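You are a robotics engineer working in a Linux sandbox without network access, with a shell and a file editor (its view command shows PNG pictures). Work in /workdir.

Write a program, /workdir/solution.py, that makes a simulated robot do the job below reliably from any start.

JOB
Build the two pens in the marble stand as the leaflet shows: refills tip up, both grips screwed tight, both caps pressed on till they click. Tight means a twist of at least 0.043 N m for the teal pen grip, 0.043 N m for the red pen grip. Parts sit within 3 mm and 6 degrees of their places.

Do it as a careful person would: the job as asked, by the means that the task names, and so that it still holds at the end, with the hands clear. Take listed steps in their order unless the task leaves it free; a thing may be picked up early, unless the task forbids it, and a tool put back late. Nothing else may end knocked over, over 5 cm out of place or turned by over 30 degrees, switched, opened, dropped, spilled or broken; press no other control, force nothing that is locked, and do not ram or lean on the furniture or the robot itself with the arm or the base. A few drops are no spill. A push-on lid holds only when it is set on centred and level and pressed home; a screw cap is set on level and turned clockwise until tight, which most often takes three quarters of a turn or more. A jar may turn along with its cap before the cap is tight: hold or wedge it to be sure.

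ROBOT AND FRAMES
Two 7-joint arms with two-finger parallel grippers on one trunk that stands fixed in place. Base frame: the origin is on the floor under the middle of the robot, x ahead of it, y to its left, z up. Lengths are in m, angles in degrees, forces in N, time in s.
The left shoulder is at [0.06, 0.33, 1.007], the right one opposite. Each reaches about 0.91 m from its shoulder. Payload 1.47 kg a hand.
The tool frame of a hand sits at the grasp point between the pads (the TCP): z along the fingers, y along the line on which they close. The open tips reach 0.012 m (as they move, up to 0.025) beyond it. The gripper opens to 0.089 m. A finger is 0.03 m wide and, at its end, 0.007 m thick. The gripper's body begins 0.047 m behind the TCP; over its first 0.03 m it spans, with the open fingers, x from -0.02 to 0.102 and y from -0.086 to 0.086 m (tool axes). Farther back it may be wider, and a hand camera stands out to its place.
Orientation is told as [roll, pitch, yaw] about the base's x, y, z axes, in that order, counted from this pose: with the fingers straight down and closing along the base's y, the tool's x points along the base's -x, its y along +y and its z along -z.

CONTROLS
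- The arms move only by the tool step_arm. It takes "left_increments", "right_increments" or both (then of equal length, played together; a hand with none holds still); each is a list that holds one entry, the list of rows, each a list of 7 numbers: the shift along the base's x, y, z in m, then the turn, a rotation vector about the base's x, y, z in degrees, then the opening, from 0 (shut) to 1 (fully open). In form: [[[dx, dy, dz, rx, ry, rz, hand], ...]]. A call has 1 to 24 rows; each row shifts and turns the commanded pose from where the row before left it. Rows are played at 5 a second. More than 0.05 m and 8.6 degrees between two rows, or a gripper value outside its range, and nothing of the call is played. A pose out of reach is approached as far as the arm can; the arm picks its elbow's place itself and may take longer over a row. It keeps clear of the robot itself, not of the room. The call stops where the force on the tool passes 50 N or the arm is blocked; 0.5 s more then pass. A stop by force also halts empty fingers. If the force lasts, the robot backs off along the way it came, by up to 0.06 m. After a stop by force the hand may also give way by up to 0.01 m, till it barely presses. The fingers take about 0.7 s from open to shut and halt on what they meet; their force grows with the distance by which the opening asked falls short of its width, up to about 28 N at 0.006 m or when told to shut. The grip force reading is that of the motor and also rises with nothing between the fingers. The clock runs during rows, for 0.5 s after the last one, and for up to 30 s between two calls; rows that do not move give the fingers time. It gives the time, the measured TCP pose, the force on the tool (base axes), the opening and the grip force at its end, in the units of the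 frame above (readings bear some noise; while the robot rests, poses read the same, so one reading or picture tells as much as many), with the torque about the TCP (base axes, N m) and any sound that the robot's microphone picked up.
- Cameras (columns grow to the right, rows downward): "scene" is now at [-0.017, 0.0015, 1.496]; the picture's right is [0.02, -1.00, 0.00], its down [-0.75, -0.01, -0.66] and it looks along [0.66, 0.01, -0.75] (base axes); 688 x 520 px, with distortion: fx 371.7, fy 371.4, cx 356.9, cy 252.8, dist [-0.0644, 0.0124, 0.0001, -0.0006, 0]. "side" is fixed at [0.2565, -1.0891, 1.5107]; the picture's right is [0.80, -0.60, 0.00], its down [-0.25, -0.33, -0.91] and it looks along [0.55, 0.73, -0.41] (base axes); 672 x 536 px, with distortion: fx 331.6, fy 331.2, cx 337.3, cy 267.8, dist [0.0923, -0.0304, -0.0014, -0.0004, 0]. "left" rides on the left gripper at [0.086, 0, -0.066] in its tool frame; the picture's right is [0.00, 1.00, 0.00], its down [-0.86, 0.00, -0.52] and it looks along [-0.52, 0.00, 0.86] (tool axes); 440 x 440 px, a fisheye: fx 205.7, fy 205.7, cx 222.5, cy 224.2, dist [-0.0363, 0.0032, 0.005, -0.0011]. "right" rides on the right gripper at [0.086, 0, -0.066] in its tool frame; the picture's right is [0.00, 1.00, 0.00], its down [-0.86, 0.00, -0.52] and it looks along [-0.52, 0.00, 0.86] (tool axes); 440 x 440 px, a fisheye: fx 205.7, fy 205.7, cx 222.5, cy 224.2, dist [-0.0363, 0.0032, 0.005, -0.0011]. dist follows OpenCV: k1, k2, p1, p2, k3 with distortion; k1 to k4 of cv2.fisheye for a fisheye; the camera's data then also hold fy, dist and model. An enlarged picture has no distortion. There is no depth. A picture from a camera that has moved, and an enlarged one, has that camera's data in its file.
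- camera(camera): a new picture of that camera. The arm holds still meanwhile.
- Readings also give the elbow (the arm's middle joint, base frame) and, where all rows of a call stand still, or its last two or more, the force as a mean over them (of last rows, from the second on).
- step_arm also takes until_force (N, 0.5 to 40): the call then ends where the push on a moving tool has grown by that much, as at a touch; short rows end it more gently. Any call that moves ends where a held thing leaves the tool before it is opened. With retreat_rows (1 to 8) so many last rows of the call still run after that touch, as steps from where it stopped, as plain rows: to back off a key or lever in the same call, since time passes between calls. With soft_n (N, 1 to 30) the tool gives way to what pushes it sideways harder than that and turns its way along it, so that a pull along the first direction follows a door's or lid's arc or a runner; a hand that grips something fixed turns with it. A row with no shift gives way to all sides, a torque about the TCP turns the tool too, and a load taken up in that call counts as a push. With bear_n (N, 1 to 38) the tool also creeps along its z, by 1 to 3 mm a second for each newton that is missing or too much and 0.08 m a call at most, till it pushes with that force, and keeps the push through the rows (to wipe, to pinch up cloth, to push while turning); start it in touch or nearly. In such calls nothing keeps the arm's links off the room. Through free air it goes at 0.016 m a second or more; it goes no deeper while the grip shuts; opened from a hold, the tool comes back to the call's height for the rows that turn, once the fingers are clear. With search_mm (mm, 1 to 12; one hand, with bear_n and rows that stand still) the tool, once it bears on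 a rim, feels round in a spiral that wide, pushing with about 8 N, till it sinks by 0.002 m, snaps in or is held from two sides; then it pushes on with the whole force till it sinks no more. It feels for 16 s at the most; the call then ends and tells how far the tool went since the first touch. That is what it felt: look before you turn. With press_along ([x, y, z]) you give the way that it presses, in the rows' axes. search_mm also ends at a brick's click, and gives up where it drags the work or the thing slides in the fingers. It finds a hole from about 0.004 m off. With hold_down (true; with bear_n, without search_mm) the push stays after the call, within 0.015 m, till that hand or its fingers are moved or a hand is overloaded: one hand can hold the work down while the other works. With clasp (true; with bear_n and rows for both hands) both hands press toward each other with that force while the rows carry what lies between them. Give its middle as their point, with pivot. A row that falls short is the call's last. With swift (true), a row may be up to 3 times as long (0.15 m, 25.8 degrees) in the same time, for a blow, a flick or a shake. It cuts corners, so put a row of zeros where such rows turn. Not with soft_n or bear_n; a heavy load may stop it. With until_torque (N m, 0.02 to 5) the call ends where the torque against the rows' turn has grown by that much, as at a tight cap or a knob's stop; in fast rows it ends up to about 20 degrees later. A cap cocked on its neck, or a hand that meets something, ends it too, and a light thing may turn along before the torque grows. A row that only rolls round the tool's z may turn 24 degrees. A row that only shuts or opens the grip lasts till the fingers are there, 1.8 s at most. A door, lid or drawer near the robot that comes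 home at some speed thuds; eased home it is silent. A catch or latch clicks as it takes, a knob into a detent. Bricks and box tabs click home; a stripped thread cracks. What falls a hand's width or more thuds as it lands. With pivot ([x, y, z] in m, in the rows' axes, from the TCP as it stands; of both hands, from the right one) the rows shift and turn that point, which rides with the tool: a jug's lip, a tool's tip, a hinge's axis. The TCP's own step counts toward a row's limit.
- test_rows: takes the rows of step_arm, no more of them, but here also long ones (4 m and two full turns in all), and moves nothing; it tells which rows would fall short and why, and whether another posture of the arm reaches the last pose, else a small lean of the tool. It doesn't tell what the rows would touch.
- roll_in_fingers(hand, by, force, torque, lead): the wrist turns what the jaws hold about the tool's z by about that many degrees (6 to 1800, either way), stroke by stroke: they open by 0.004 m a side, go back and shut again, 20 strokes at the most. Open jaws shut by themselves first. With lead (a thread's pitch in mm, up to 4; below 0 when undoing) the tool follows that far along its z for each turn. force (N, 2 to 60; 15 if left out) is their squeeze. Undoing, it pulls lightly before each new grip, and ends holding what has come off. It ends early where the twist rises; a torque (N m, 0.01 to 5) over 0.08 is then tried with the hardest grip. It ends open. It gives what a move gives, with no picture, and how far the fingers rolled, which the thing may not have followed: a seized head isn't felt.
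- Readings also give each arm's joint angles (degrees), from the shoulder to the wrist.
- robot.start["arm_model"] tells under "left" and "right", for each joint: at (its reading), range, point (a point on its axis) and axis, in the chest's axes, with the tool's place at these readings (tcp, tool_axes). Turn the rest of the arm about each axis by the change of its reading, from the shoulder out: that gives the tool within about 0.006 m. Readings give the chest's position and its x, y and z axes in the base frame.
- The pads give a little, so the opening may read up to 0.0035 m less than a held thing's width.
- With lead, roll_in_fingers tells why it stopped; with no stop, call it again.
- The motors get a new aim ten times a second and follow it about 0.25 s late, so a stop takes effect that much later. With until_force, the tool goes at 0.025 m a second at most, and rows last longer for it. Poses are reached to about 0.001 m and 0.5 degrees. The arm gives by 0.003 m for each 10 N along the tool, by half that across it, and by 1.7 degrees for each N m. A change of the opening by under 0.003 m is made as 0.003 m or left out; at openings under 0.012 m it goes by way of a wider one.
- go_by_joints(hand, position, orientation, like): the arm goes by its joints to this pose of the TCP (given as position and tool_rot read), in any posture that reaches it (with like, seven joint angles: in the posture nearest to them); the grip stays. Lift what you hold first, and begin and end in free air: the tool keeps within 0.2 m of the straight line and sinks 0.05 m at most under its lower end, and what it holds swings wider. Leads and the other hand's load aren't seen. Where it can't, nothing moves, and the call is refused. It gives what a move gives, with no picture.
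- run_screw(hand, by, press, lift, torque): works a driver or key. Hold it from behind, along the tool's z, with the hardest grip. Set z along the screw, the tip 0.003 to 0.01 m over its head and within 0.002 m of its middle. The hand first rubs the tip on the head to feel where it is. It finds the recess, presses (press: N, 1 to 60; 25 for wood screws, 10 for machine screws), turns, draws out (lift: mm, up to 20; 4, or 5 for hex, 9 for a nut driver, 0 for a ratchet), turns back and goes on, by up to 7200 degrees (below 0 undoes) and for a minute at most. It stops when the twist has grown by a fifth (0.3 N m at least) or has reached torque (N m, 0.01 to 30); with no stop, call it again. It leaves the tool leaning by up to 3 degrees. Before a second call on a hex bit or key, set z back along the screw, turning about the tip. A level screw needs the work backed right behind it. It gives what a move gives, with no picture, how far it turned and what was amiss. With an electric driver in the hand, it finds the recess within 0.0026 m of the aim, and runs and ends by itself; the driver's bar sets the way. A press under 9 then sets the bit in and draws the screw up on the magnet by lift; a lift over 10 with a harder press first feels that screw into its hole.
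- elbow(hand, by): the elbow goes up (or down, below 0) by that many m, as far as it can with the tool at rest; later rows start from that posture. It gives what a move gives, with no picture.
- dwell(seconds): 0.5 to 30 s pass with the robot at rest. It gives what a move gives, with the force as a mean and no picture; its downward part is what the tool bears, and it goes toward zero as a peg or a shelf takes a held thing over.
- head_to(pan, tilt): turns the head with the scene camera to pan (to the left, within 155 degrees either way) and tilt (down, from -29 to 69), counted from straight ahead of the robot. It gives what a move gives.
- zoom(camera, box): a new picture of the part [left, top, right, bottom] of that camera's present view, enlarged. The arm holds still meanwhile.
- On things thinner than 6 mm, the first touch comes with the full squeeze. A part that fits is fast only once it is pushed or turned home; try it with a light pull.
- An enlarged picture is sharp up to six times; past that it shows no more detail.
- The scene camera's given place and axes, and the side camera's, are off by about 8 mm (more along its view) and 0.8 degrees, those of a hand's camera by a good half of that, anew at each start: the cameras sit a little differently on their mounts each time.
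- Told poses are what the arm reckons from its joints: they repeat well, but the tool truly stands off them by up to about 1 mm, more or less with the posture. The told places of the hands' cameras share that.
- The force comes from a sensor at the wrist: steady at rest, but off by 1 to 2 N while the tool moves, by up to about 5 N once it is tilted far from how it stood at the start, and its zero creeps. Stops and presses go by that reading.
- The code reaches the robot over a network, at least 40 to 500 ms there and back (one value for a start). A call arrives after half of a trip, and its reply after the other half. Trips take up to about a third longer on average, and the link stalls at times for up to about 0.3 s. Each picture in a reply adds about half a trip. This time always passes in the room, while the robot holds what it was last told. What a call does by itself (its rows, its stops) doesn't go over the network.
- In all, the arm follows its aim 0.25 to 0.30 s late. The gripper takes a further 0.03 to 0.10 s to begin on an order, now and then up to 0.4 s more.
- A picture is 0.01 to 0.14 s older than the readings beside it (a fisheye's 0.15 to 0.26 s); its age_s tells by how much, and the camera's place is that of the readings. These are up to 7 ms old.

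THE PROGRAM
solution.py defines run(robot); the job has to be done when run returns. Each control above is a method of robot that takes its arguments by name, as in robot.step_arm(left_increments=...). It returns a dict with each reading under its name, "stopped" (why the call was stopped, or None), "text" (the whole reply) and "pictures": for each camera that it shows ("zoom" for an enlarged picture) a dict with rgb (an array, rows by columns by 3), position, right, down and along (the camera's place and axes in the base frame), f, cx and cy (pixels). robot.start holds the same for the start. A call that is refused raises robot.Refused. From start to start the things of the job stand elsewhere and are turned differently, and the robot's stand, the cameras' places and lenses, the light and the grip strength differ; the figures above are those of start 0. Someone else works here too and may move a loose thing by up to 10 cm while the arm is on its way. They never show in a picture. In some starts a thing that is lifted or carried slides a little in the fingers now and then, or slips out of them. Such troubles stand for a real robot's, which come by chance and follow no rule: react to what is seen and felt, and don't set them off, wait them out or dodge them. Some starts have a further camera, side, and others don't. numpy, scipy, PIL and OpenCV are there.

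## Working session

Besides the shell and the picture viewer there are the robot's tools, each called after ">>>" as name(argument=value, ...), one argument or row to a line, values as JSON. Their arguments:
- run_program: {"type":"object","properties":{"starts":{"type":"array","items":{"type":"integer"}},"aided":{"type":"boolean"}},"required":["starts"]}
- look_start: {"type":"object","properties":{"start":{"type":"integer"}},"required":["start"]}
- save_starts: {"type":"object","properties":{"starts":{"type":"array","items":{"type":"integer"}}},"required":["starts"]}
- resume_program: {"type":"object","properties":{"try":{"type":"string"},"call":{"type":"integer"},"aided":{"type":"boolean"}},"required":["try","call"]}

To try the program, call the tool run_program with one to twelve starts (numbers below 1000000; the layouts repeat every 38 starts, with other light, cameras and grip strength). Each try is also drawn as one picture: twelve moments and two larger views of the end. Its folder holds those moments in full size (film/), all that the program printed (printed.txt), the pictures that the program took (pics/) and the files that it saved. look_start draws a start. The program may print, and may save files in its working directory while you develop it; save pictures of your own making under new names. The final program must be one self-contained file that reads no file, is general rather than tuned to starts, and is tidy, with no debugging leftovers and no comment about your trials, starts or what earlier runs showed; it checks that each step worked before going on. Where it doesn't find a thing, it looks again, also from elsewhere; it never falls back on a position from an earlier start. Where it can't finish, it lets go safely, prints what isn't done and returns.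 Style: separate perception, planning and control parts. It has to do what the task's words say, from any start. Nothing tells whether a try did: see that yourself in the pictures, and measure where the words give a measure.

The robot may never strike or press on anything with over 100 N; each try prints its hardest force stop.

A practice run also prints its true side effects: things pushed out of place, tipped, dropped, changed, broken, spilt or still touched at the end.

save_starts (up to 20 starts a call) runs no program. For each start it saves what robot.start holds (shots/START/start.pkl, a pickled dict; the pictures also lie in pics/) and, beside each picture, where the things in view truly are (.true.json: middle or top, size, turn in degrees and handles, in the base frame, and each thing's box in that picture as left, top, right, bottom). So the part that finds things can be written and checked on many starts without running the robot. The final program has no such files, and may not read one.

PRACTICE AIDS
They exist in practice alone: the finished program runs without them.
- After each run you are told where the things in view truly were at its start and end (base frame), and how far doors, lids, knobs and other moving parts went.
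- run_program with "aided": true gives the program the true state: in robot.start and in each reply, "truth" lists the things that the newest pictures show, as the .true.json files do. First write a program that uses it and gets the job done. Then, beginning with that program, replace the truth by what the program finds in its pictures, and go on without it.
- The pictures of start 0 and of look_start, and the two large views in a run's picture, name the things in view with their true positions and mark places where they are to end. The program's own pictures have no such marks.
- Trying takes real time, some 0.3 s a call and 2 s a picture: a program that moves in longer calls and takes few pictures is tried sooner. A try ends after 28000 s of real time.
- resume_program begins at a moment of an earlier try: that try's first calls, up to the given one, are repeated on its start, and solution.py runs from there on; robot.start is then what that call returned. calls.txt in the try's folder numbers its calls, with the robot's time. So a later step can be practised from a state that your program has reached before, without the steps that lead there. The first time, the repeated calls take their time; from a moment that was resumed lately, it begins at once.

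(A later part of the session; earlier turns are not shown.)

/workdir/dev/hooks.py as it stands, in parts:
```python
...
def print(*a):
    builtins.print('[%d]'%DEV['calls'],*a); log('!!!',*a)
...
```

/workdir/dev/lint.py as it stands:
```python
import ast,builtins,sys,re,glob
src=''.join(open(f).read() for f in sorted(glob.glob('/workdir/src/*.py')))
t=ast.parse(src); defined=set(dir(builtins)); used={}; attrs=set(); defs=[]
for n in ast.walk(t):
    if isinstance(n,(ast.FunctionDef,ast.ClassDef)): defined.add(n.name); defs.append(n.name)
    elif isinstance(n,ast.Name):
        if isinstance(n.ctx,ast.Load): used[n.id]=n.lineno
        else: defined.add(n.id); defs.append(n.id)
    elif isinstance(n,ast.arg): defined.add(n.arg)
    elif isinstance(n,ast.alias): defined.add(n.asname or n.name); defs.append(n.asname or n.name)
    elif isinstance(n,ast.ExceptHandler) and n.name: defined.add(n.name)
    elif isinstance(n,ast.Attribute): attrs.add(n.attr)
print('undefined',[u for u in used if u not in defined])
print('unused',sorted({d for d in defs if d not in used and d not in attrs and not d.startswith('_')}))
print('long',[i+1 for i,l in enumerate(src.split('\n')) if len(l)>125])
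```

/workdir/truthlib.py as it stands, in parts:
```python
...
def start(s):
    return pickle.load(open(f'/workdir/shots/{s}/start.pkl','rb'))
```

View /workdir/pics/m.png

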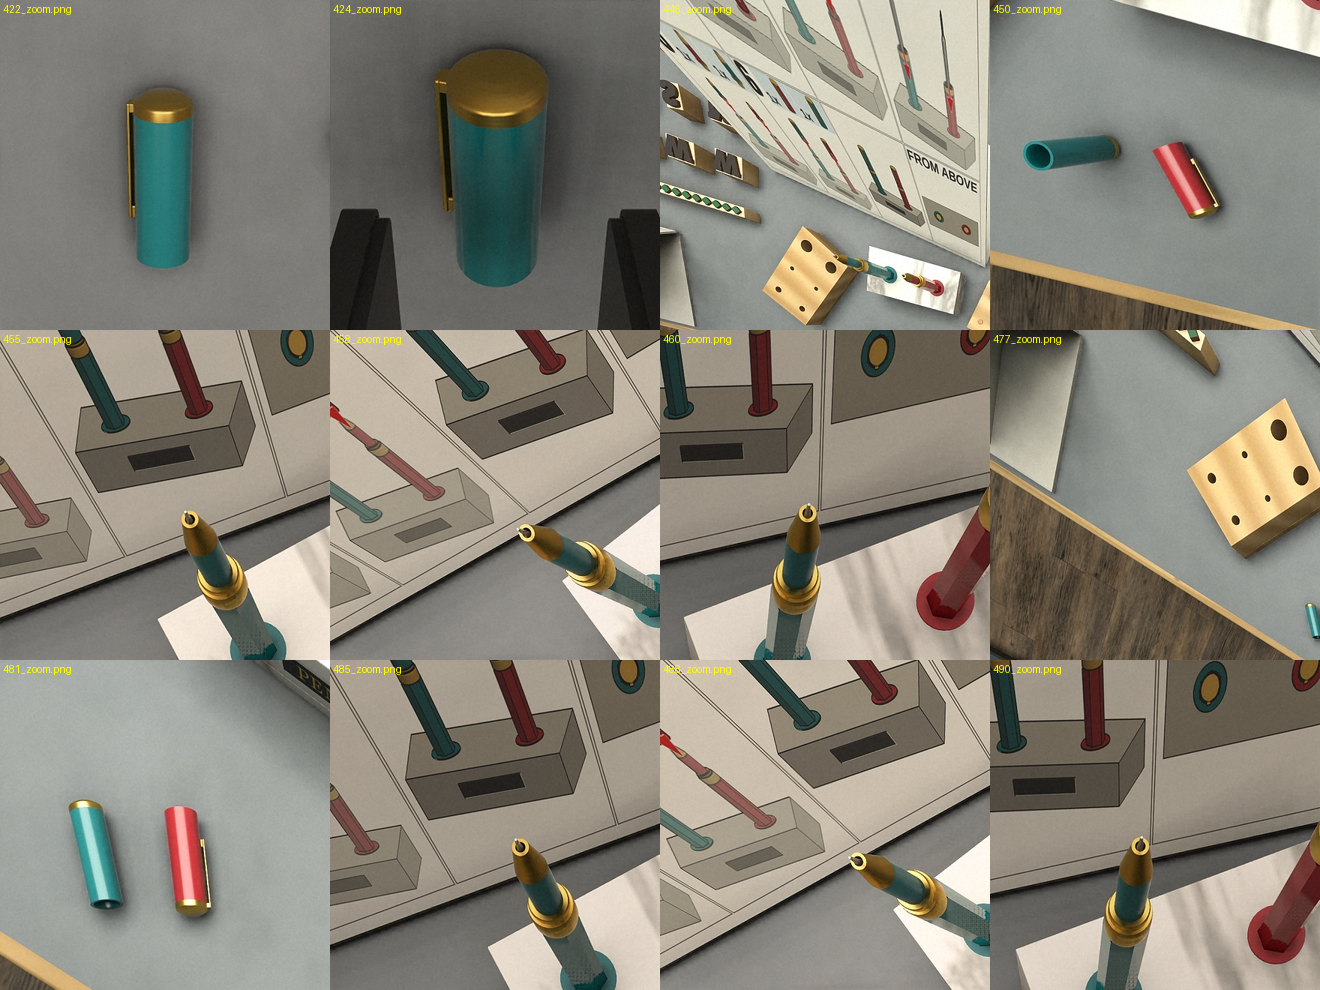

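>>> run_program(
  starts=[404,405,406,407,408,409,410,411,412,413,414,415],
)

```text
start 404: the program ran to its end; ended at 1038 s after 541 calls; force stops 0; side effects: none; picture: runs/049_start404/film.png
truly, at the start (base frame, m): teal pen barrel middle [0.634, 0.089, 0.794], turned -98.0 degrees; brass ring middle [0.581, 0.007, 0.744], turned 140.0 degrees; pen refill middle [0.587, 0.149, 0.809], turned -98.0 degrees; red pen barrel middle [0.641, 0.141, 0.794], turned -98.0 degrees; brass ring middle [0.493, 0.019, 0.744], turned 29.0 degrees; pen refill middle [0.579, 0.098, 0.809], turned -98.0 degrees; teal pen grip middle [0.533, 0.157, 0.78], turned -98.0 degrees; teal pen cap middle [0.532, -0.164, 0.748], turned -54.0 degrees; red pen grip middle [0.525, 0.106, 0.78], turned -98.0 degrees; red pen cap middle [0.548, -0.068, 0.748], turned -49.0 degrees; barrel rack middle [0.583, 0.123, 0.754], turned -98.0 degrees; peg board middle [0.62, -0.25, 0.752], turned -90.0 degrees; marble pen stand middle [0.67, -0.065, 0.76], turned -90.0 degrees; diamond border block middle [0.71, 0.36, 0.752], turned 89.0 degrees; leaflet middle [0.546, 0.63, 0.873], turned 90.0 degrees; letter w block middle [0.779, 0.284, 0.752], turned 86.0 degrees
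truly, at the end (base frame, m): teal pen barrel middle [0.67, -0.02, 0.796], turned -90.0 degrees; brass ring middle [0.67, -0.02, 0.84], turned 130.0 degrees; pen refill middle [0.67, -0.11, 0.816], turned -119.0 degrees; red pen barrel middle [0.67, -0.11, 0.796], turned -150.0 degrees; brass ring middle [0.67, -0.11, 0.84], turned 35.0 degrees; pen refill middle [0.67, -0.02, 0.816], turned -109.0 degrees; teal pen grip middle [0.67, -0.02, 0.856], turned -113.0 degrees; teal pen cap middle [0.669, -0.02, 0.87], turned -87.0 degrees; red pen grip middle [0.67, -0.11, 0.856], turned -121.0 degrees; red pen cap middle [0.669, -0.11, 0.87], turned -89.0 degrees; leaflet middle [0.546, 0.63, 0.873], turned 90.0 degrees

start 405: the program ran to its end; ended at 1266 s after 547 calls; force stops 0; side effects: none; picture: runs/049_start405/film.png
truly, at the start (base frame, m): teal pen barrel middle [0.735, 0.195, 0.794], turned -79.0 degrees; brass ring middle [0.688, -0.191, 0.744], turned 105.0 degrees; pen refill middle [0.671, 0.235, 0.809], turned -79.0 degrees; red pen barrel middle [0.725, 0.246, 0.794], turned -79.0 degrees; brass ring middle [0.545, -0.017, 0.744], turned 118.0 degrees; pen refill middle [0.681, 0.184, 0.809], turned -79.0 degrees; teal pen grip middle [0.617, 0.225, 0.78], turned -79.0 degrees; teal pen cap middle [0.606, 0.052, 0.748], turned 28.0 degrees; red pen grip middle [0.627, 0.174, 0.78], turned -79.0 degrees; red pen cap middle [0.503, -0.057, 0.748], turned 47.0 degrees; peg board middle [0.584, -0.115, 0.752], turned -108.0 degrees; marble pen stand middle [0.72, 0.035, 0.76], turned -90.0 degrees; barrel rack middle [0.676, 0.21, 0.754], turned -79.0 degrees
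truly, at the end (base frame, m): teal pen barrel middle [0.72, 0.08, 0.796], turned -89.0 degrees; brass ring middle [0.719, -0.01, 0.84], turned 114.0 degrees; pen refill middle [0.72, -0.01, 0.816], turned -98.0 degrees; red pen barrel middle [0.72, -0.01, 0.796], turned -90.0 degrees; brass ring middle [0.72, 0.08, 0.84], turned 161.0 degrees; pen refill middle [0.72, 0.08, 0.816], turned -72.0 degrees; teal pen grip middle [0.72, 0.08, 0.856], turned -89.0 degrees; teal pen cap middle [0.719, 0.08, 0.87], turned -90.0 degrees; red pen grip middle [0.72, -0.01, 0.856], turned -100.0 degrees; red pen cap middle [0.719, -0.01, 0.87], turned -93.0 degrees

start 406: the program ran to its end; ended at 964 s after 493 calls; force stops 0; side effects: none; picture: runs/049_start406/film.png
truly, at the start (base frame, m): teal pen barrel middle [0.683, 0.128, 0.794], turned -101.0 degrees; brass ring middle [0.706, -0.261, 0.744], turned -12.0 degrees; pen refill middle [0.64, 0.189, 0.809], turned -101.0 degrees; red pen barrel middle [0.694, 0.179, 0.794], turned -101.0 degrees; brass ring middle [0.537, 0.055, 0.744], turned -66.0 degrees; pen refill middle [0.629, 0.138, 0.809], turned -101.0 degrees; teal pen grip middle [0.586, 0.2, 0.78], turned -101.0 degrees; teal pen cap middle [0.599, -0.151, 0.748], turned 35.0 degrees; red pen grip middle [0.576, 0.149, 0.78], turned -101.0 degrees; red pen cap middle [0.693, -0.32, 0.748], turned 90.0 degrees; marble pen stand middle [0.67, -0.065, 0.76], turned -90.0 degrees; peg board middle [0.62, -0.25, 0.752], turned -90.0 degrees; barrel rack middle [0.635, 0.164, 0.754], turned -101.0 degrees; leaflet middle [0.546, 0.63, 0.873], turned 90.0 degrees; diamond border block middle [0.71, 0.36, 0.752], turned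 89.0 degrees; letter w block middle [0.779, 0.362, 0.752], turned 87.0 degrees
truly, at the end (base frame, m): teal pen barrel middle [0.67, -0.02, 0.796], turned -150.0 degrees; brass ring middle [0.67, -0.11, 0.84], turned -1.0 degrees; pen refill middle [0.67, -0.11, 0.816], turned -119.0 degrees; red pen barrel middle [0.67, -0.11, 0.796], turned -150.0 degrees; brass ring middle [0.671, -0.02, 0.84], turned -77.0 degrees; pen refill middle [0.67, -0.02, 0.816], turned -108.0 degrees; teal pen grip middle [0.67, -0.02, 0.856], turned -121.0 degrees; teal pen cap middle [0.669, -0.02, 0.87], turned -88.0 degrees; red pen grip middle [0.67, -0.11, 0.856], turned -127.0 degrees; red pen cap middle [0.669, -0.11, 0.87], turned -88.0 degrees; leaflet middle [0.546, 0.63, 0.873], turned 90.0 degrees

start 407: the program ran to its end; ended at 1182 s after 540 calls; force stops 0; side effects: none; picture: runs/049_start407/film.png
truly, at the start (base frame, m): teal pen barrel middle [0.643, 0.168, 0.794], turned -101.0 degrees; pen refill middle [0.599, 0.229, 0.809], turned -101.0 degrees; red pen barrel middle [0.653, 0.219, 0.794], turned -101.0 degrees; brass ring middle [0.543, -0.12, 0.756], turned -44.0 degrees; pen refill middle [0.589, 0.178, 0.809], turned -101.0 degrees; teal pen grip middle [0.545, 0.24, 0.78], turned -101.0 degrees; teal pen cap middle [0.536, -0.176, 0.748], turned 33.0 degrees; red pen grip middle [0.535, 0.189, 0.78], turned -101.0 degrees; red pen cap middle [0.505, 0.076, 0.748], turned 57.0 degrees; peg board middle [0.536, -0.082, 0.752], turned -101.0 degrees; marble pen stand middle [0.67, 0.035, 0.76], turned -90.0 degrees; barrel rack middle [0.594, 0.204, 0.754], turned -101.0 degrees
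truly, at the end (base frame, m): teal pen barrel middle [0.67, 0.08, 0.796], turned -90.0 degrees; brass ring middle [0.67, 0.08, 0.84], turned -70.0 degrees; pen refill middle [0.67, 0.079, 0.816], turned -119.0 degrees; red pen barrel middle [0.67, -0.01, 0.796], turned -90.0 degrees; brass ring middle [0.67, -0.011, 0.84], turned 84.0 degrees; pen refill middle [0.67, -0.011, 0.816], turned -103.0 degrees; teal pen grip middle [0.67, 0.08, 0.856], turned -119.0 degrees; teal pen cap middle [0.669, 0.08, 0.87], turned -88.0 degrees; red pen grip middle [0.67, -0.01, 0.856], turned -117.0 degrees; red pen cap middle [0.669, -0.01, 0.87], turned -88.0 degrees; leaflet middle [0.546, 0.73, 0.873], turned 90.0 degrees
Trouble with getting the red pen's refill put in place: the refill slipped out of the fingers.

start 408: the program ran to its end; ended at 991 s after 524 calls; force stops 0; side effects: none; picture: runs/049_start408/film.png
truly, at the start (base frame, m): teal pen barrel middle [0.607, 0.177, 0.794], turned -113.0 degrees; brass ring middle [0.541, 0.041, 0.744], turned -145.0 degrees; pen refill middle [0.577, 0.246, 0.809], turned -113.0 degrees; red pen barrel middle [0.628, 0.224, 0.794], turned -113.0 degrees; brass ring middle [0.519, -0.038, 0.744], turned 38.0 degrees; pen refill middle [0.557, 0.199, 0.809], turned -113.0 degrees; teal pen grip middle [0.527, 0.268, 0.78], turned -113.0 degrees; teal pen cap middle [0.701, -0.08, 0.748], turned 153.0 degrees; red pen grip middle [0.506, 0.22, 0.78], turned -113.0 degrees; red pen cap middle [0.569, -0.067, 0.748], turned -87.0 degrees; peg board middle [0.605, -0.152, 0.752], turned -74.0 degrees; marble pen stand middle [0.67, 0.035, 0.76], turned -90.0 degrees; barrel rack middle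 [0.567, 0.222, 0.754], turned -113.0 degrees
truly, at the end (base frame, m): teal pen barrel middle [0.67, 0.08, 0.796], turned -90.0 degrees; brass ring middle [0.67, 0.079, 0.84], turned -141.0 degrees; pen refill middle [0.67, 0.08, 0.816], turned -132.0 degrees; red pen barrel middle [0.67, -0.01, 0.796], turned -90.0 degrees; brass ring middle [0.67, -0.01, 0.84], turned 31.0 degrees; pen refill middle [0.67, -0.01, 0.816], turned -131.0 degrees; teal pen grip middle [0.67, 0.08, 0.856], turned -131.0 degrees; teal pen cap middle [0.669, 0.08, 0.87], turned -90.0 degrees; red pen grip middle [0.67, -0.01, 0.856], turned -130.0 degrees; red pen cap middle [0.669, -0.01, 0.87], turned -89.0 degrees; leaflet middle [0.546, 0.73, 0.873], turned 90.0 degrees

start 409: the program ran to its end; ended at 1026 s after 569 calls; force stops 0; side effects: none; picture: runs/049_start409/film.png
truly, at the start (base frame, m): teal pen barrel middle [0.733, 0.144, 0.794], turned -69.0 degrees; brass ring middle [0.783, -0.181, 0.744], turned 178.0 degrees; pen refill middle [0.663, 0.173, 0.809], turned -69.0 degrees; red pen barrel middle [0.715, 0.192, 0.794], turned -69.0 degrees; brass ring middle [0.699, -0.189, 0.744], turned -83.0 degrees; pen refill middle [0.682, 0.124, 0.809], turned -69.0 degrees; teal pen grip middle [0.612, 0.154, 0.78], turned -69.0 degrees; teal pen cap middle [0.657, -0.192, 0.748], turned 9.0 degrees; red pen grip middle [0.63, 0.105, 0.78], turned -69.0 degrees; red pen cap middle [0.635, 0.016, 0.748], turned -2.0 degrees; leaflet middle [0.596, -0.93, 0.873], turned 90.0 degrees; lantern roof middle [0.77, -0.735, 0.768], turned 93.0 degrees
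truly, at the end (base frame, m): teal pen barrel middle [0.72, -0.02, 0.796], turned -90.0 degrees; brass ring middle [0.72, -0.02, 0.84], turned 166.0 degrees; pen refill middle [0.72, -0.111, 0.816], turned -74.0 degrees; red pen barrel middle [0.72, -0.11, 0.796], turned -150.0 degrees; brass ring middle [0.72, -0.111, 0.84], turned -76.0 degrees; pen refill middle [0.72, -0.02, 0.816], turned -82.0 degrees; teal pen grip middle [0.72, -0.02, 0.856], turned -88.0 degrees; teal pen cap middle [0.719, -0.02, 0.87], turned -89.0 degrees; red pen grip middle [0.72, -0.11, 0.856], turned -84.0 degrees; red pen cap middle [0.719, -0.11, 0.87], turned -87.0 degrees; leaflet middle [0.596, 0.63, 0.873], turned 90.0 degrees

start 410: the program ran to its end; ended at 1362 s after 615 calls; force stops 0; side effects: none; picture: runs/049_start410/film.png
truly, at the start (base frame, m): teal pen barrel middle [0.63, 0.249, 0.794], turned -56.0 degrees; brass ring middle [0.474, 0.035, 0.744], turned -120.0 degrees; pen refill middle [0.555, 0.261, 0.809], turned -56.0 degrees; red pen barrel middle [0.601, 0.292, 0.794], turned -56.0 degrees; brass ring middle [0.407, 0.028, 0.744], turned 92.0 degrees; pen refill middle [0.585, 0.218, 0.809], turned -56.0 degrees; teal pen grip middle [0.51, 0.23, 0.78], turned -56.0 degrees; teal pen cap middle [0.683, -0.202, 0.748], turned 41.0 degrees; red pen grip middle [0.539, 0.187, 0.78], turned -56.0 degrees; red pen cap middle [0.57, -0.075, 0.748], turned 35.0 degrees; peg board middle [0.57, -0.15, 0.752], turned -90.0 degrees; marble pen stand middle [0.62, 0.035, 0.76], turned -90.0 degrees; barrel rack middle [0.57, 0.24, 0.754], turned -56.0 degrees; diamond border block middle [0.66, 0.46, 0.752], turned 89.0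 degrees; leaflet middle [0.794, 0.13, 0.873], turned -91.0 degrees; letter w block middle [0.729, 0.384, 0.752], turned 86.0 degrees
truly, at the end (base frame, m): teal pen barrel middle [0.62, 0.08, 0.796], turned -90.0 degrees; brass ring middle [0.62, 0.08, 0.84], turned -162.0 degrees; pen refill middle [0.62, 0.08, 0.816], turned -71.0 degrees; red pen barrel middle [0.62, -0.01, 0.796], turned -150.0 degrees; brass ring middle [0.62, -0.01, 0.84], turned 119.0 degrees; pen refill middle [0.62, -0.01, 0.816], turned -73.0 degrees; teal pen grip middle [0.62, 0.08, 0.856], turned -71.0 degrees; teal pen cap middle [0.619, 0.08, 0.87], turned -91.0 degrees; red pen grip middle [0.62, -0.01, 0.856], turned -71.0 degrees; red pen cap middle [0.619, -0.01, 0.87], turned -90.0 degrees; leaflet middle [0.496, 0.73, 0.873], turned 90.0 degrees
Trouble with getting the red pen's barrel put in place: the left hand did not arrive: stopped in row 16 (left hand): the held thing left the tool; the commanded pose is now the measured one.
Trouble with getting the teal pen's refill put in place: the right hand did not arrive: stopped in row 21 (right hand): the held thing left the tool; the commanded pose is now the measured one.

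start 411: the program ran to its end; ended at 1018 s after 543 calls; force stops 0; side effects: none; picture: runs/049_start411/film.png
truly, at the start (base frame, m): teal pen barrel middle [0.669, 0.115, 0.794], turned -78.0 degrees; brass ring middle [0.551, -0.158, 0.744], turned 174.0 degrees; pen refill middle [0.604, 0.154, 0.809], turned -78.0 degrees; red pen barrel middle [0.658, 0.166, 0.794], turned -78.0 degrees; pen refill middle [0.615, 0.103, 0.809], turned -78.0 degrees; teal pen grip middle [0.55, 0.142, 0.78], turned -78.0 degrees; teal pen cap middle [0.717, -0.179, 0.748], turned 67.0 degrees; red pen grip middle [0.561, 0.091, 0.78], turned -78.0 degrees; red pen cap middle [0.597, -0.231, 0.754], turned 128.0 degrees; peg board middle [0.67, -0.25, 0.752], turned -90.0 degrees; barrel rack middle [0.61, 0.128, 0.754], turned -78.0 degrees; marble pen stand middle [0.72, -0.065, 0.76], turned -90.0 degrees
truly, at the end (base frame, m): teal pen barrel middle [0.72, -0.02, 0.796], turned -90.0 degrees; brass ring middle [0.72, -0.11, 0.84], turned 141.0 degrees; pen refill middle [0.719, -0.11, 0.816], turned -94.0 degrees; red pen barrel middle [0.72, -0.11, 0.796], turned -90.0 degrees; brass ring middle [0.72, -0.021, 0.84], turned 171.0 degrees; pen refill middle [0.72, -0.02, 0.816], turned -84.0 degrees; teal pen grip middle [0.72, -0.02, 0.856], turned -89.0 degrees; teal pen cap middle [0.719, -0.02, 0.87], turned -90.0 degrees; red pen grip middle [0.72, -0.11, 0.856], turned -89.0 degrees; red pen cap middle [0.719, -0.11, 0.87], turned -89.0 degrees; leaflet middle [0.596, 0.63, 0.873], turned 90.0 degrees

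start 412: the program ran to its end; ended at 913 s after 503 calls; force stops 0; side effects: none; picture: runs/049_start412/film.png
truly, at the start (base frame, m): teal pen barrel middle [0.544, 0.129, 0.794], turned -120.0 degrees; brass ring middle [0.494, -0.053, 0.744], turned -85.0 degrees; pen refill middle [0.523, 0.201, 0.809], turned -120.0 degrees; red pen barrel middle [0.57, 0.174, 0.794], turned -120.0 degrees; brass ring middle [0.493, -0.101, 0.744], turned -29.0 degrees; pen refill middle [0.496, 0.157, 0.809], turned -120.0 degrees; teal pen grip middle [0.475, 0.229, 0.78], turned -120.0 degrees; teal pen cap middle [0.538, -0.263, 0.76], turned 138.0 degrees; red pen grip middle [0.449, 0.184, 0.78], turned -120.0 degrees; red pen cap middle [0.427, 0.035, 0.748], turned -129.0 degrees; marble pen stand middle [0.62, -0.015, 0.76], turned -90.0 degrees; peg board middle [0.587, -0.213, 0.752], turned -86.0 degrees; barrel rack middle [0.509, 0.179, 0.754], turned -120.0 degrees; leaflet middle [0.809, 0.037, 0.873], turned -83.0 degrees
truly, at the end (base frame, m): teal pen barrel middle [0.62, 0.03, 0.796], turned -90.0 degrees; brass ring middle [0.62, -0.06, 0.84], turned -50.0 degrees; pen refill middle [0.62, 0.03, 0.816], turned -133.0 degrees; red pen barrel middle [0.62, -0.06, 0.796], turned -150.0 degrees; brass ring middle [0.621, 0.03, 0.84], turned -10.0 degrees; pen refill middle [0.62, -0.06, 0.816], turned -144.0 degrees; teal pen grip middle [0.62, 0.03, 0.856], turned -141.0 degrees; teal pen cap middle [0.619, 0.03, 0.87], turned -91.0 degrees; red pen grip middle [0.62, -0.06, 0.856], turned -151.0 degrees; red pen cap middle [0.619, -0.06, 0.87], turned -89.0 degrees; leaflet middle [0.496, 0.68, 0.873], turned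 90.0 degrees

start 413: the program ran to its end; ended at 1318 s after 614 calls; force stops 0; side effects: none; picture: runs/049_start413/film.png
truly, at the start (base frame, m): teal pen barrel middle [0.721, 0.188, 0.794], turned -87.0 degrees; brass ring middle [0.606, 0.054, 0.744], turned -1.0 degrees; pen refill middle [0.664, 0.238, 0.809], turned -87.0 degrees; red pen barrel middle [0.719, 0.24, 0.794], turned -87.0 degrees; brass ring middle [0.577, -0.144, 0.744], turned -150.0 degrees; pen refill middle [0.667, 0.186, 0.809], turned -87.0 degrees; teal pen grip middle [0.609, 0.235, 0.78], turned -87.0 degrees; teal pen cap middle [0.63, -0.032, 0.748], turned -134.0 degrees; red pen grip middle [0.612, 0.183, 0.78], turned -87.0 degrees; red pen cap middle [0.581, -0.104, 0.748], turned 3.0 degrees; peg board middle [0.67, -0.15, 0.752], turned -90.0 degrees; marble pen stand middle [0.72, 0.035, 0.76], turned -90.0 degrees; barrel rack middle [0.665, 0.212, 0.754], turned -87.0 degrees
truly, at the end (base frame, m): teal pen barrel middle [0.72, 0.08, 0.796], turned -90.0 degrees; brass ring middle [0.72, 0.08, 0.84], turned -1.0 degrees; pen refill middle [0.72, -0.01, 0.816], turned -110.0 degrees; red pen barrel middle [0.72, -0.01, 0.796], turned -90.0 degrees; brass ring middle [0.719, -0.01, 0.84], turned -72.0 degrees; pen refill middle [0.72, 0.08, 0.816], turned -97.0 degrees; teal pen grip middle [0.72, 0.08, 0.856], turned -110.0 degrees; teal pen cap middle [0.719, 0.08, 0.87], turned -90.0 degrees; red pen grip middle [0.72, -0.01, 0.856], turned -100.0 degrees; red pen cap middle [0.719, -0.01, 0.87], turned -92.0 degrees
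Trouble with getting the red pen's barrel put in place: the barrel slipped out of the fingers.
Trouble with getting the red pen's ring put in place: the part had to be drawn into the open first.

start 414: the program ran to its end; ended at 982 s after 539 calls; force stops 0; side effects: none; picture: runs/049_start414/film.png
truly, at the start (base frame, m): teal pen barrel middle [0.751, 0.272, 0.794], turned -90.0 degrees; brass ring middle [0.523, -0.112, 0.744], turned -27.0 degrees; pen refill middle [0.697, 0.324, 0.809], turned -90.0 degrees; red pen barrel middle [0.752, 0.324, 0.794], turned -90.0 degrees; brass ring middle [0.626, -0.183, 0.744], turned 68.0 degrees; pen refill middle [0.696, 0.272, 0.809], turned -90.0 degrees; teal pen grip middle [0.642, 0.325, 0.78], turned -90.0 degrees; teal pen cap middle [0.537, 0.04, 0.748], turned 90.0 degrees; red pen grip middle [0.641, 0.273, 0.78], turned -90.0 degrees; red pen cap middle [0.52, 0.186, 0.748], turned -9.0 degrees; peg board middle [0.67, -0.1, 0.752], turned -90.0 degrees
truly, at the end (base frame, m): teal pen barrel middle [0.72, 0.13, 0.796], turned -90.0 degrees; brass ring middle [0.719, 0.04, 0.84], turned -11.0 degrees; pen refill middle [0.72, 0.13, 0.816], turned -109.0 degrees; red pen barrel middle [0.72, 0.04, 0.796], turned -90.0 degrees; brass ring middle [0.72, 0.13, 0.84], turned 101.0 degrees; pen refill middle [0.72, 0.04, 0.816], turned -107.0 degrees; teal pen grip middle [0.72, 0.13, 0.856], turned -111.0 degrees; teal pen cap middle [0.719, 0.13, 0.87], turned -88.0 degrees; red pen grip middle [0.72, 0.04, 0.856], turned -110.0 degrees; red pen cap middle [0.719, 0.04, 0.87], turned -90.0 degrees

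start 415: the program ran to its end; ended at 1451 s after 661 calls; force stops 0; side effects: none; picture: runs/049_start415/film.png
truly, at the start (base frame, m): teal pen barrel middle [0.726, 0.177, 0.794], turned -97.0 degrees; brass ring middle [0.595, 0.122, 0.744], turned 139.0 degrees; pen refill middle [0.677, 0.235, 0.809], turned -97.0 degrees; red pen barrel middle [0.732, 0.229, 0.794], turned -97.0 degrees; brass ring middle [0.532, -0.149, 0.744], turned -72.0 degrees; pen refill middle [0.671, 0.183, 0.809], turned -97.0 degrees; teal pen grip middle [0.623, 0.242, 0.78], turned -97.0 degrees; teal pen cap middle [0.744, -0.183, 0.748], turned -176.0 degrees; red pen grip middle [0.616, 0.19, 0.78], turned -97.0 degrees; red pen cap middle [0.551, 0.011, 0.748], turned -73.0 degrees; barrel rack middle [0.674, 0.209, 0.754], turned -97.0 degrees
truly, at the end (base frame, m): teal pen barrel middle [0.72, 0.03, 0.796], turned -90.0 degrees; brass ring middle [0.72, 0.03, 0.84], turned 130.0 degrees; pen refill middle [0.72, -0.061, 0.816], turned -121.0 degrees; red pen barrel middle [0.72, -0.06, 0.796], turned -150.0 degrees; brass ring middle [0.719, -0.06, 0.84], turned -85.0 degrees; pen refill middle [0.72, 0.03, 0.816], turned -108.0 degrees; teal pen grip middle [0.72, 0.03, 0.856], turned -110.0 degrees; teal pen cap middle [0.719, 0.03, 0.87], turned -90.0 degrees; red pen grip middle [0.72, -0.06, 0.856], turned -121.0 degrees; red pen cap middle [0.719, -0.06, 0.87], turned -90.0 degrees; leaflet middle [0.596, 0.68, 0.873], turned 90.0 degrees
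Trouble with getting the teal pen's ring put in place: the ring is not where it was.
```

```bash
cd /workdir && cp solution.py dev/final_solution.py && md5sum solution.py runs/049_start415/solution.py
python3 - <<'EOF'
import glob,cv2,numpy as np
ims=[]
for d in sorted(glob.glob('/workdir/runs/049_start*')):
    im=cv2.imread(d+'/film.png')[600:,:640]; im=cv2.resize(im,(448,280),interpolation=cv2.INTER_AREA)
    cv2.putText(im,d[-3:],(4,18),0,0.6,(0,255,255),2); ims.append(im)
cv2.imwrite('/workdir/pics/m.png',np.vstack([np.hstack(ims[k:k+3]) for k in range(0,12,3)]))
EOF
cat > solution.py <<'EOF'
def run(robot):
    print([line for line in robot.start['text'].split('\n') if 'stop' in line or 'clock' in line])
EOF
```

```text
c9dbda612b72224b9dca6b422bb9a236  solution.py
c9dbda612b72224b9dca6b422bb9a236  runs/049_start415/solution.py
```

View /workdir/pics/m.png

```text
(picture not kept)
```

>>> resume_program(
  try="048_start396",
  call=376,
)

```text
start 396: the program ran to its end; ended at 812 s after 0 calls; force stops 0; side effects: none; picture: runs/050_start396/film.png
truly, at the start (base frame, m): teal pen barrel middle [0.655, 0.2, 0.794], turned -120.0 degrees; brass ring middle [0.66, -0.144, 0.756], turned -117.0 degrees; pen refill middle [0.634, 0.272, 0.809], turned -120.0 degrees; red pen barrel middle [0.681, 0.245, 0.794], turned -120.0 degrees; brass ring middle [0.516, -0.088, 0.744], turned -68.0 degrees; pen refill middle [0.607, 0.228, 0.809], turned -120.0 degrees; teal pen grip middle [0.586, 0.3, 0.78], turned -120.0 degrees; teal pen cap middle [0.533, 0.143, 0.748], turned 86.0 degrees; red pen grip middle [0.56, 0.255, 0.78], turned -120.0 degrees; red pen cap middle [0.528, 0.07, 0.748], turned -54.0 degrees; marble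 pen stand middle [0.67, 0.035, 0.76], turned -90.0 degrees; peg board middle [0.65, -0.132, 0.752], turned -104.0 degrees; barrel rack middle [0.62, 0.25, 0.754], turned -120.0 degrees; leaflet middle [0.862, 0.11, 0.873], turned -98.0 degrees
truly, at the end (base frame, m): teal pen barrel middle [0.67, 0.08, 0.796], turned -92.0 degrees; brass ring middle [0.67, -0.01, 0.84], turned 151.0 degrees; pen refill middle [0.671, -0.01, 0.816], turned -135.0 degrees; red pen barrel middle [0.67, -0.01, 0.796], turned -92.0 degrees; brass ring middle [0.67, 0.08, 0.84], turned -36.0 degrees; pen refill middle [0.67, 0.08, 0.816], turned -133.0 degrees; teal pen grip middle [0.67, 0.08, 0.856], turned -112.0 degrees; teal pen cap middle [0.533, 0.143, 0.748], turned 86.0 degrees; red pen grip middle [0.67, -0.01, 0.856], turned -156.0 degrees; red pen cap middle [0.528, 0.07, 0.748], turned -54.0 degrees; barrel rack middle [0.62, 0.25, 0.754], turned -120.0 degrees; marble pen stand middle [0.67, 0.035, 0.76], turned -90.0 degrees; peg board middle [0.65, -0.132, 0.752], turned -104.0 degrees; leaflet middle [0.862, 0.11, 0.873], turned -98.0 degrees; letter w block middle [0.779, 0.384, 0.752], turned 86.0 degrees; diamond border block middle [0.71, 0.46, 0.752], turned 89.0 degrees
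['clock: 811.9']
```

```bash
cd /workdir && cp dev/final_solution.py solution.py && md5sum solution.py
```

```text
c9dbda612b72224b9dca6b422bb9a236  solution.py
```

```bash
cd /workdir && md5sum solution.py runs/04[789]_start*/solution.py | cut -d' ' -f1 | uniq -c && python3 -m py_compile solution.py && python3 dev/lint.py; grep -n -i -E "truth|debug|open\(|pickle|trial" solution.py; for p in "left the tool|slipped out" "not where it was" "drawn into the open" "Not done|Stopped"; do echo "$p: $(cat runs/04[789]_start*/printed.txt | grep -c -E "$p") lines, $(grep -l -E "$p" runs/04[789]_start*/printed.txt | wc -l) tries"; done
```

```text
     37 c9dbda612b72224b9dca6b422bb9a236
undefined []
unused ['run']
long []
left the tool|slipped out: 9 lines, 8 tries
not where it was: 7 lines, 7 tries
drawn into the open: 2 lines, 2 tries
Not done|Stopped: 0 lines, 0 tries
```

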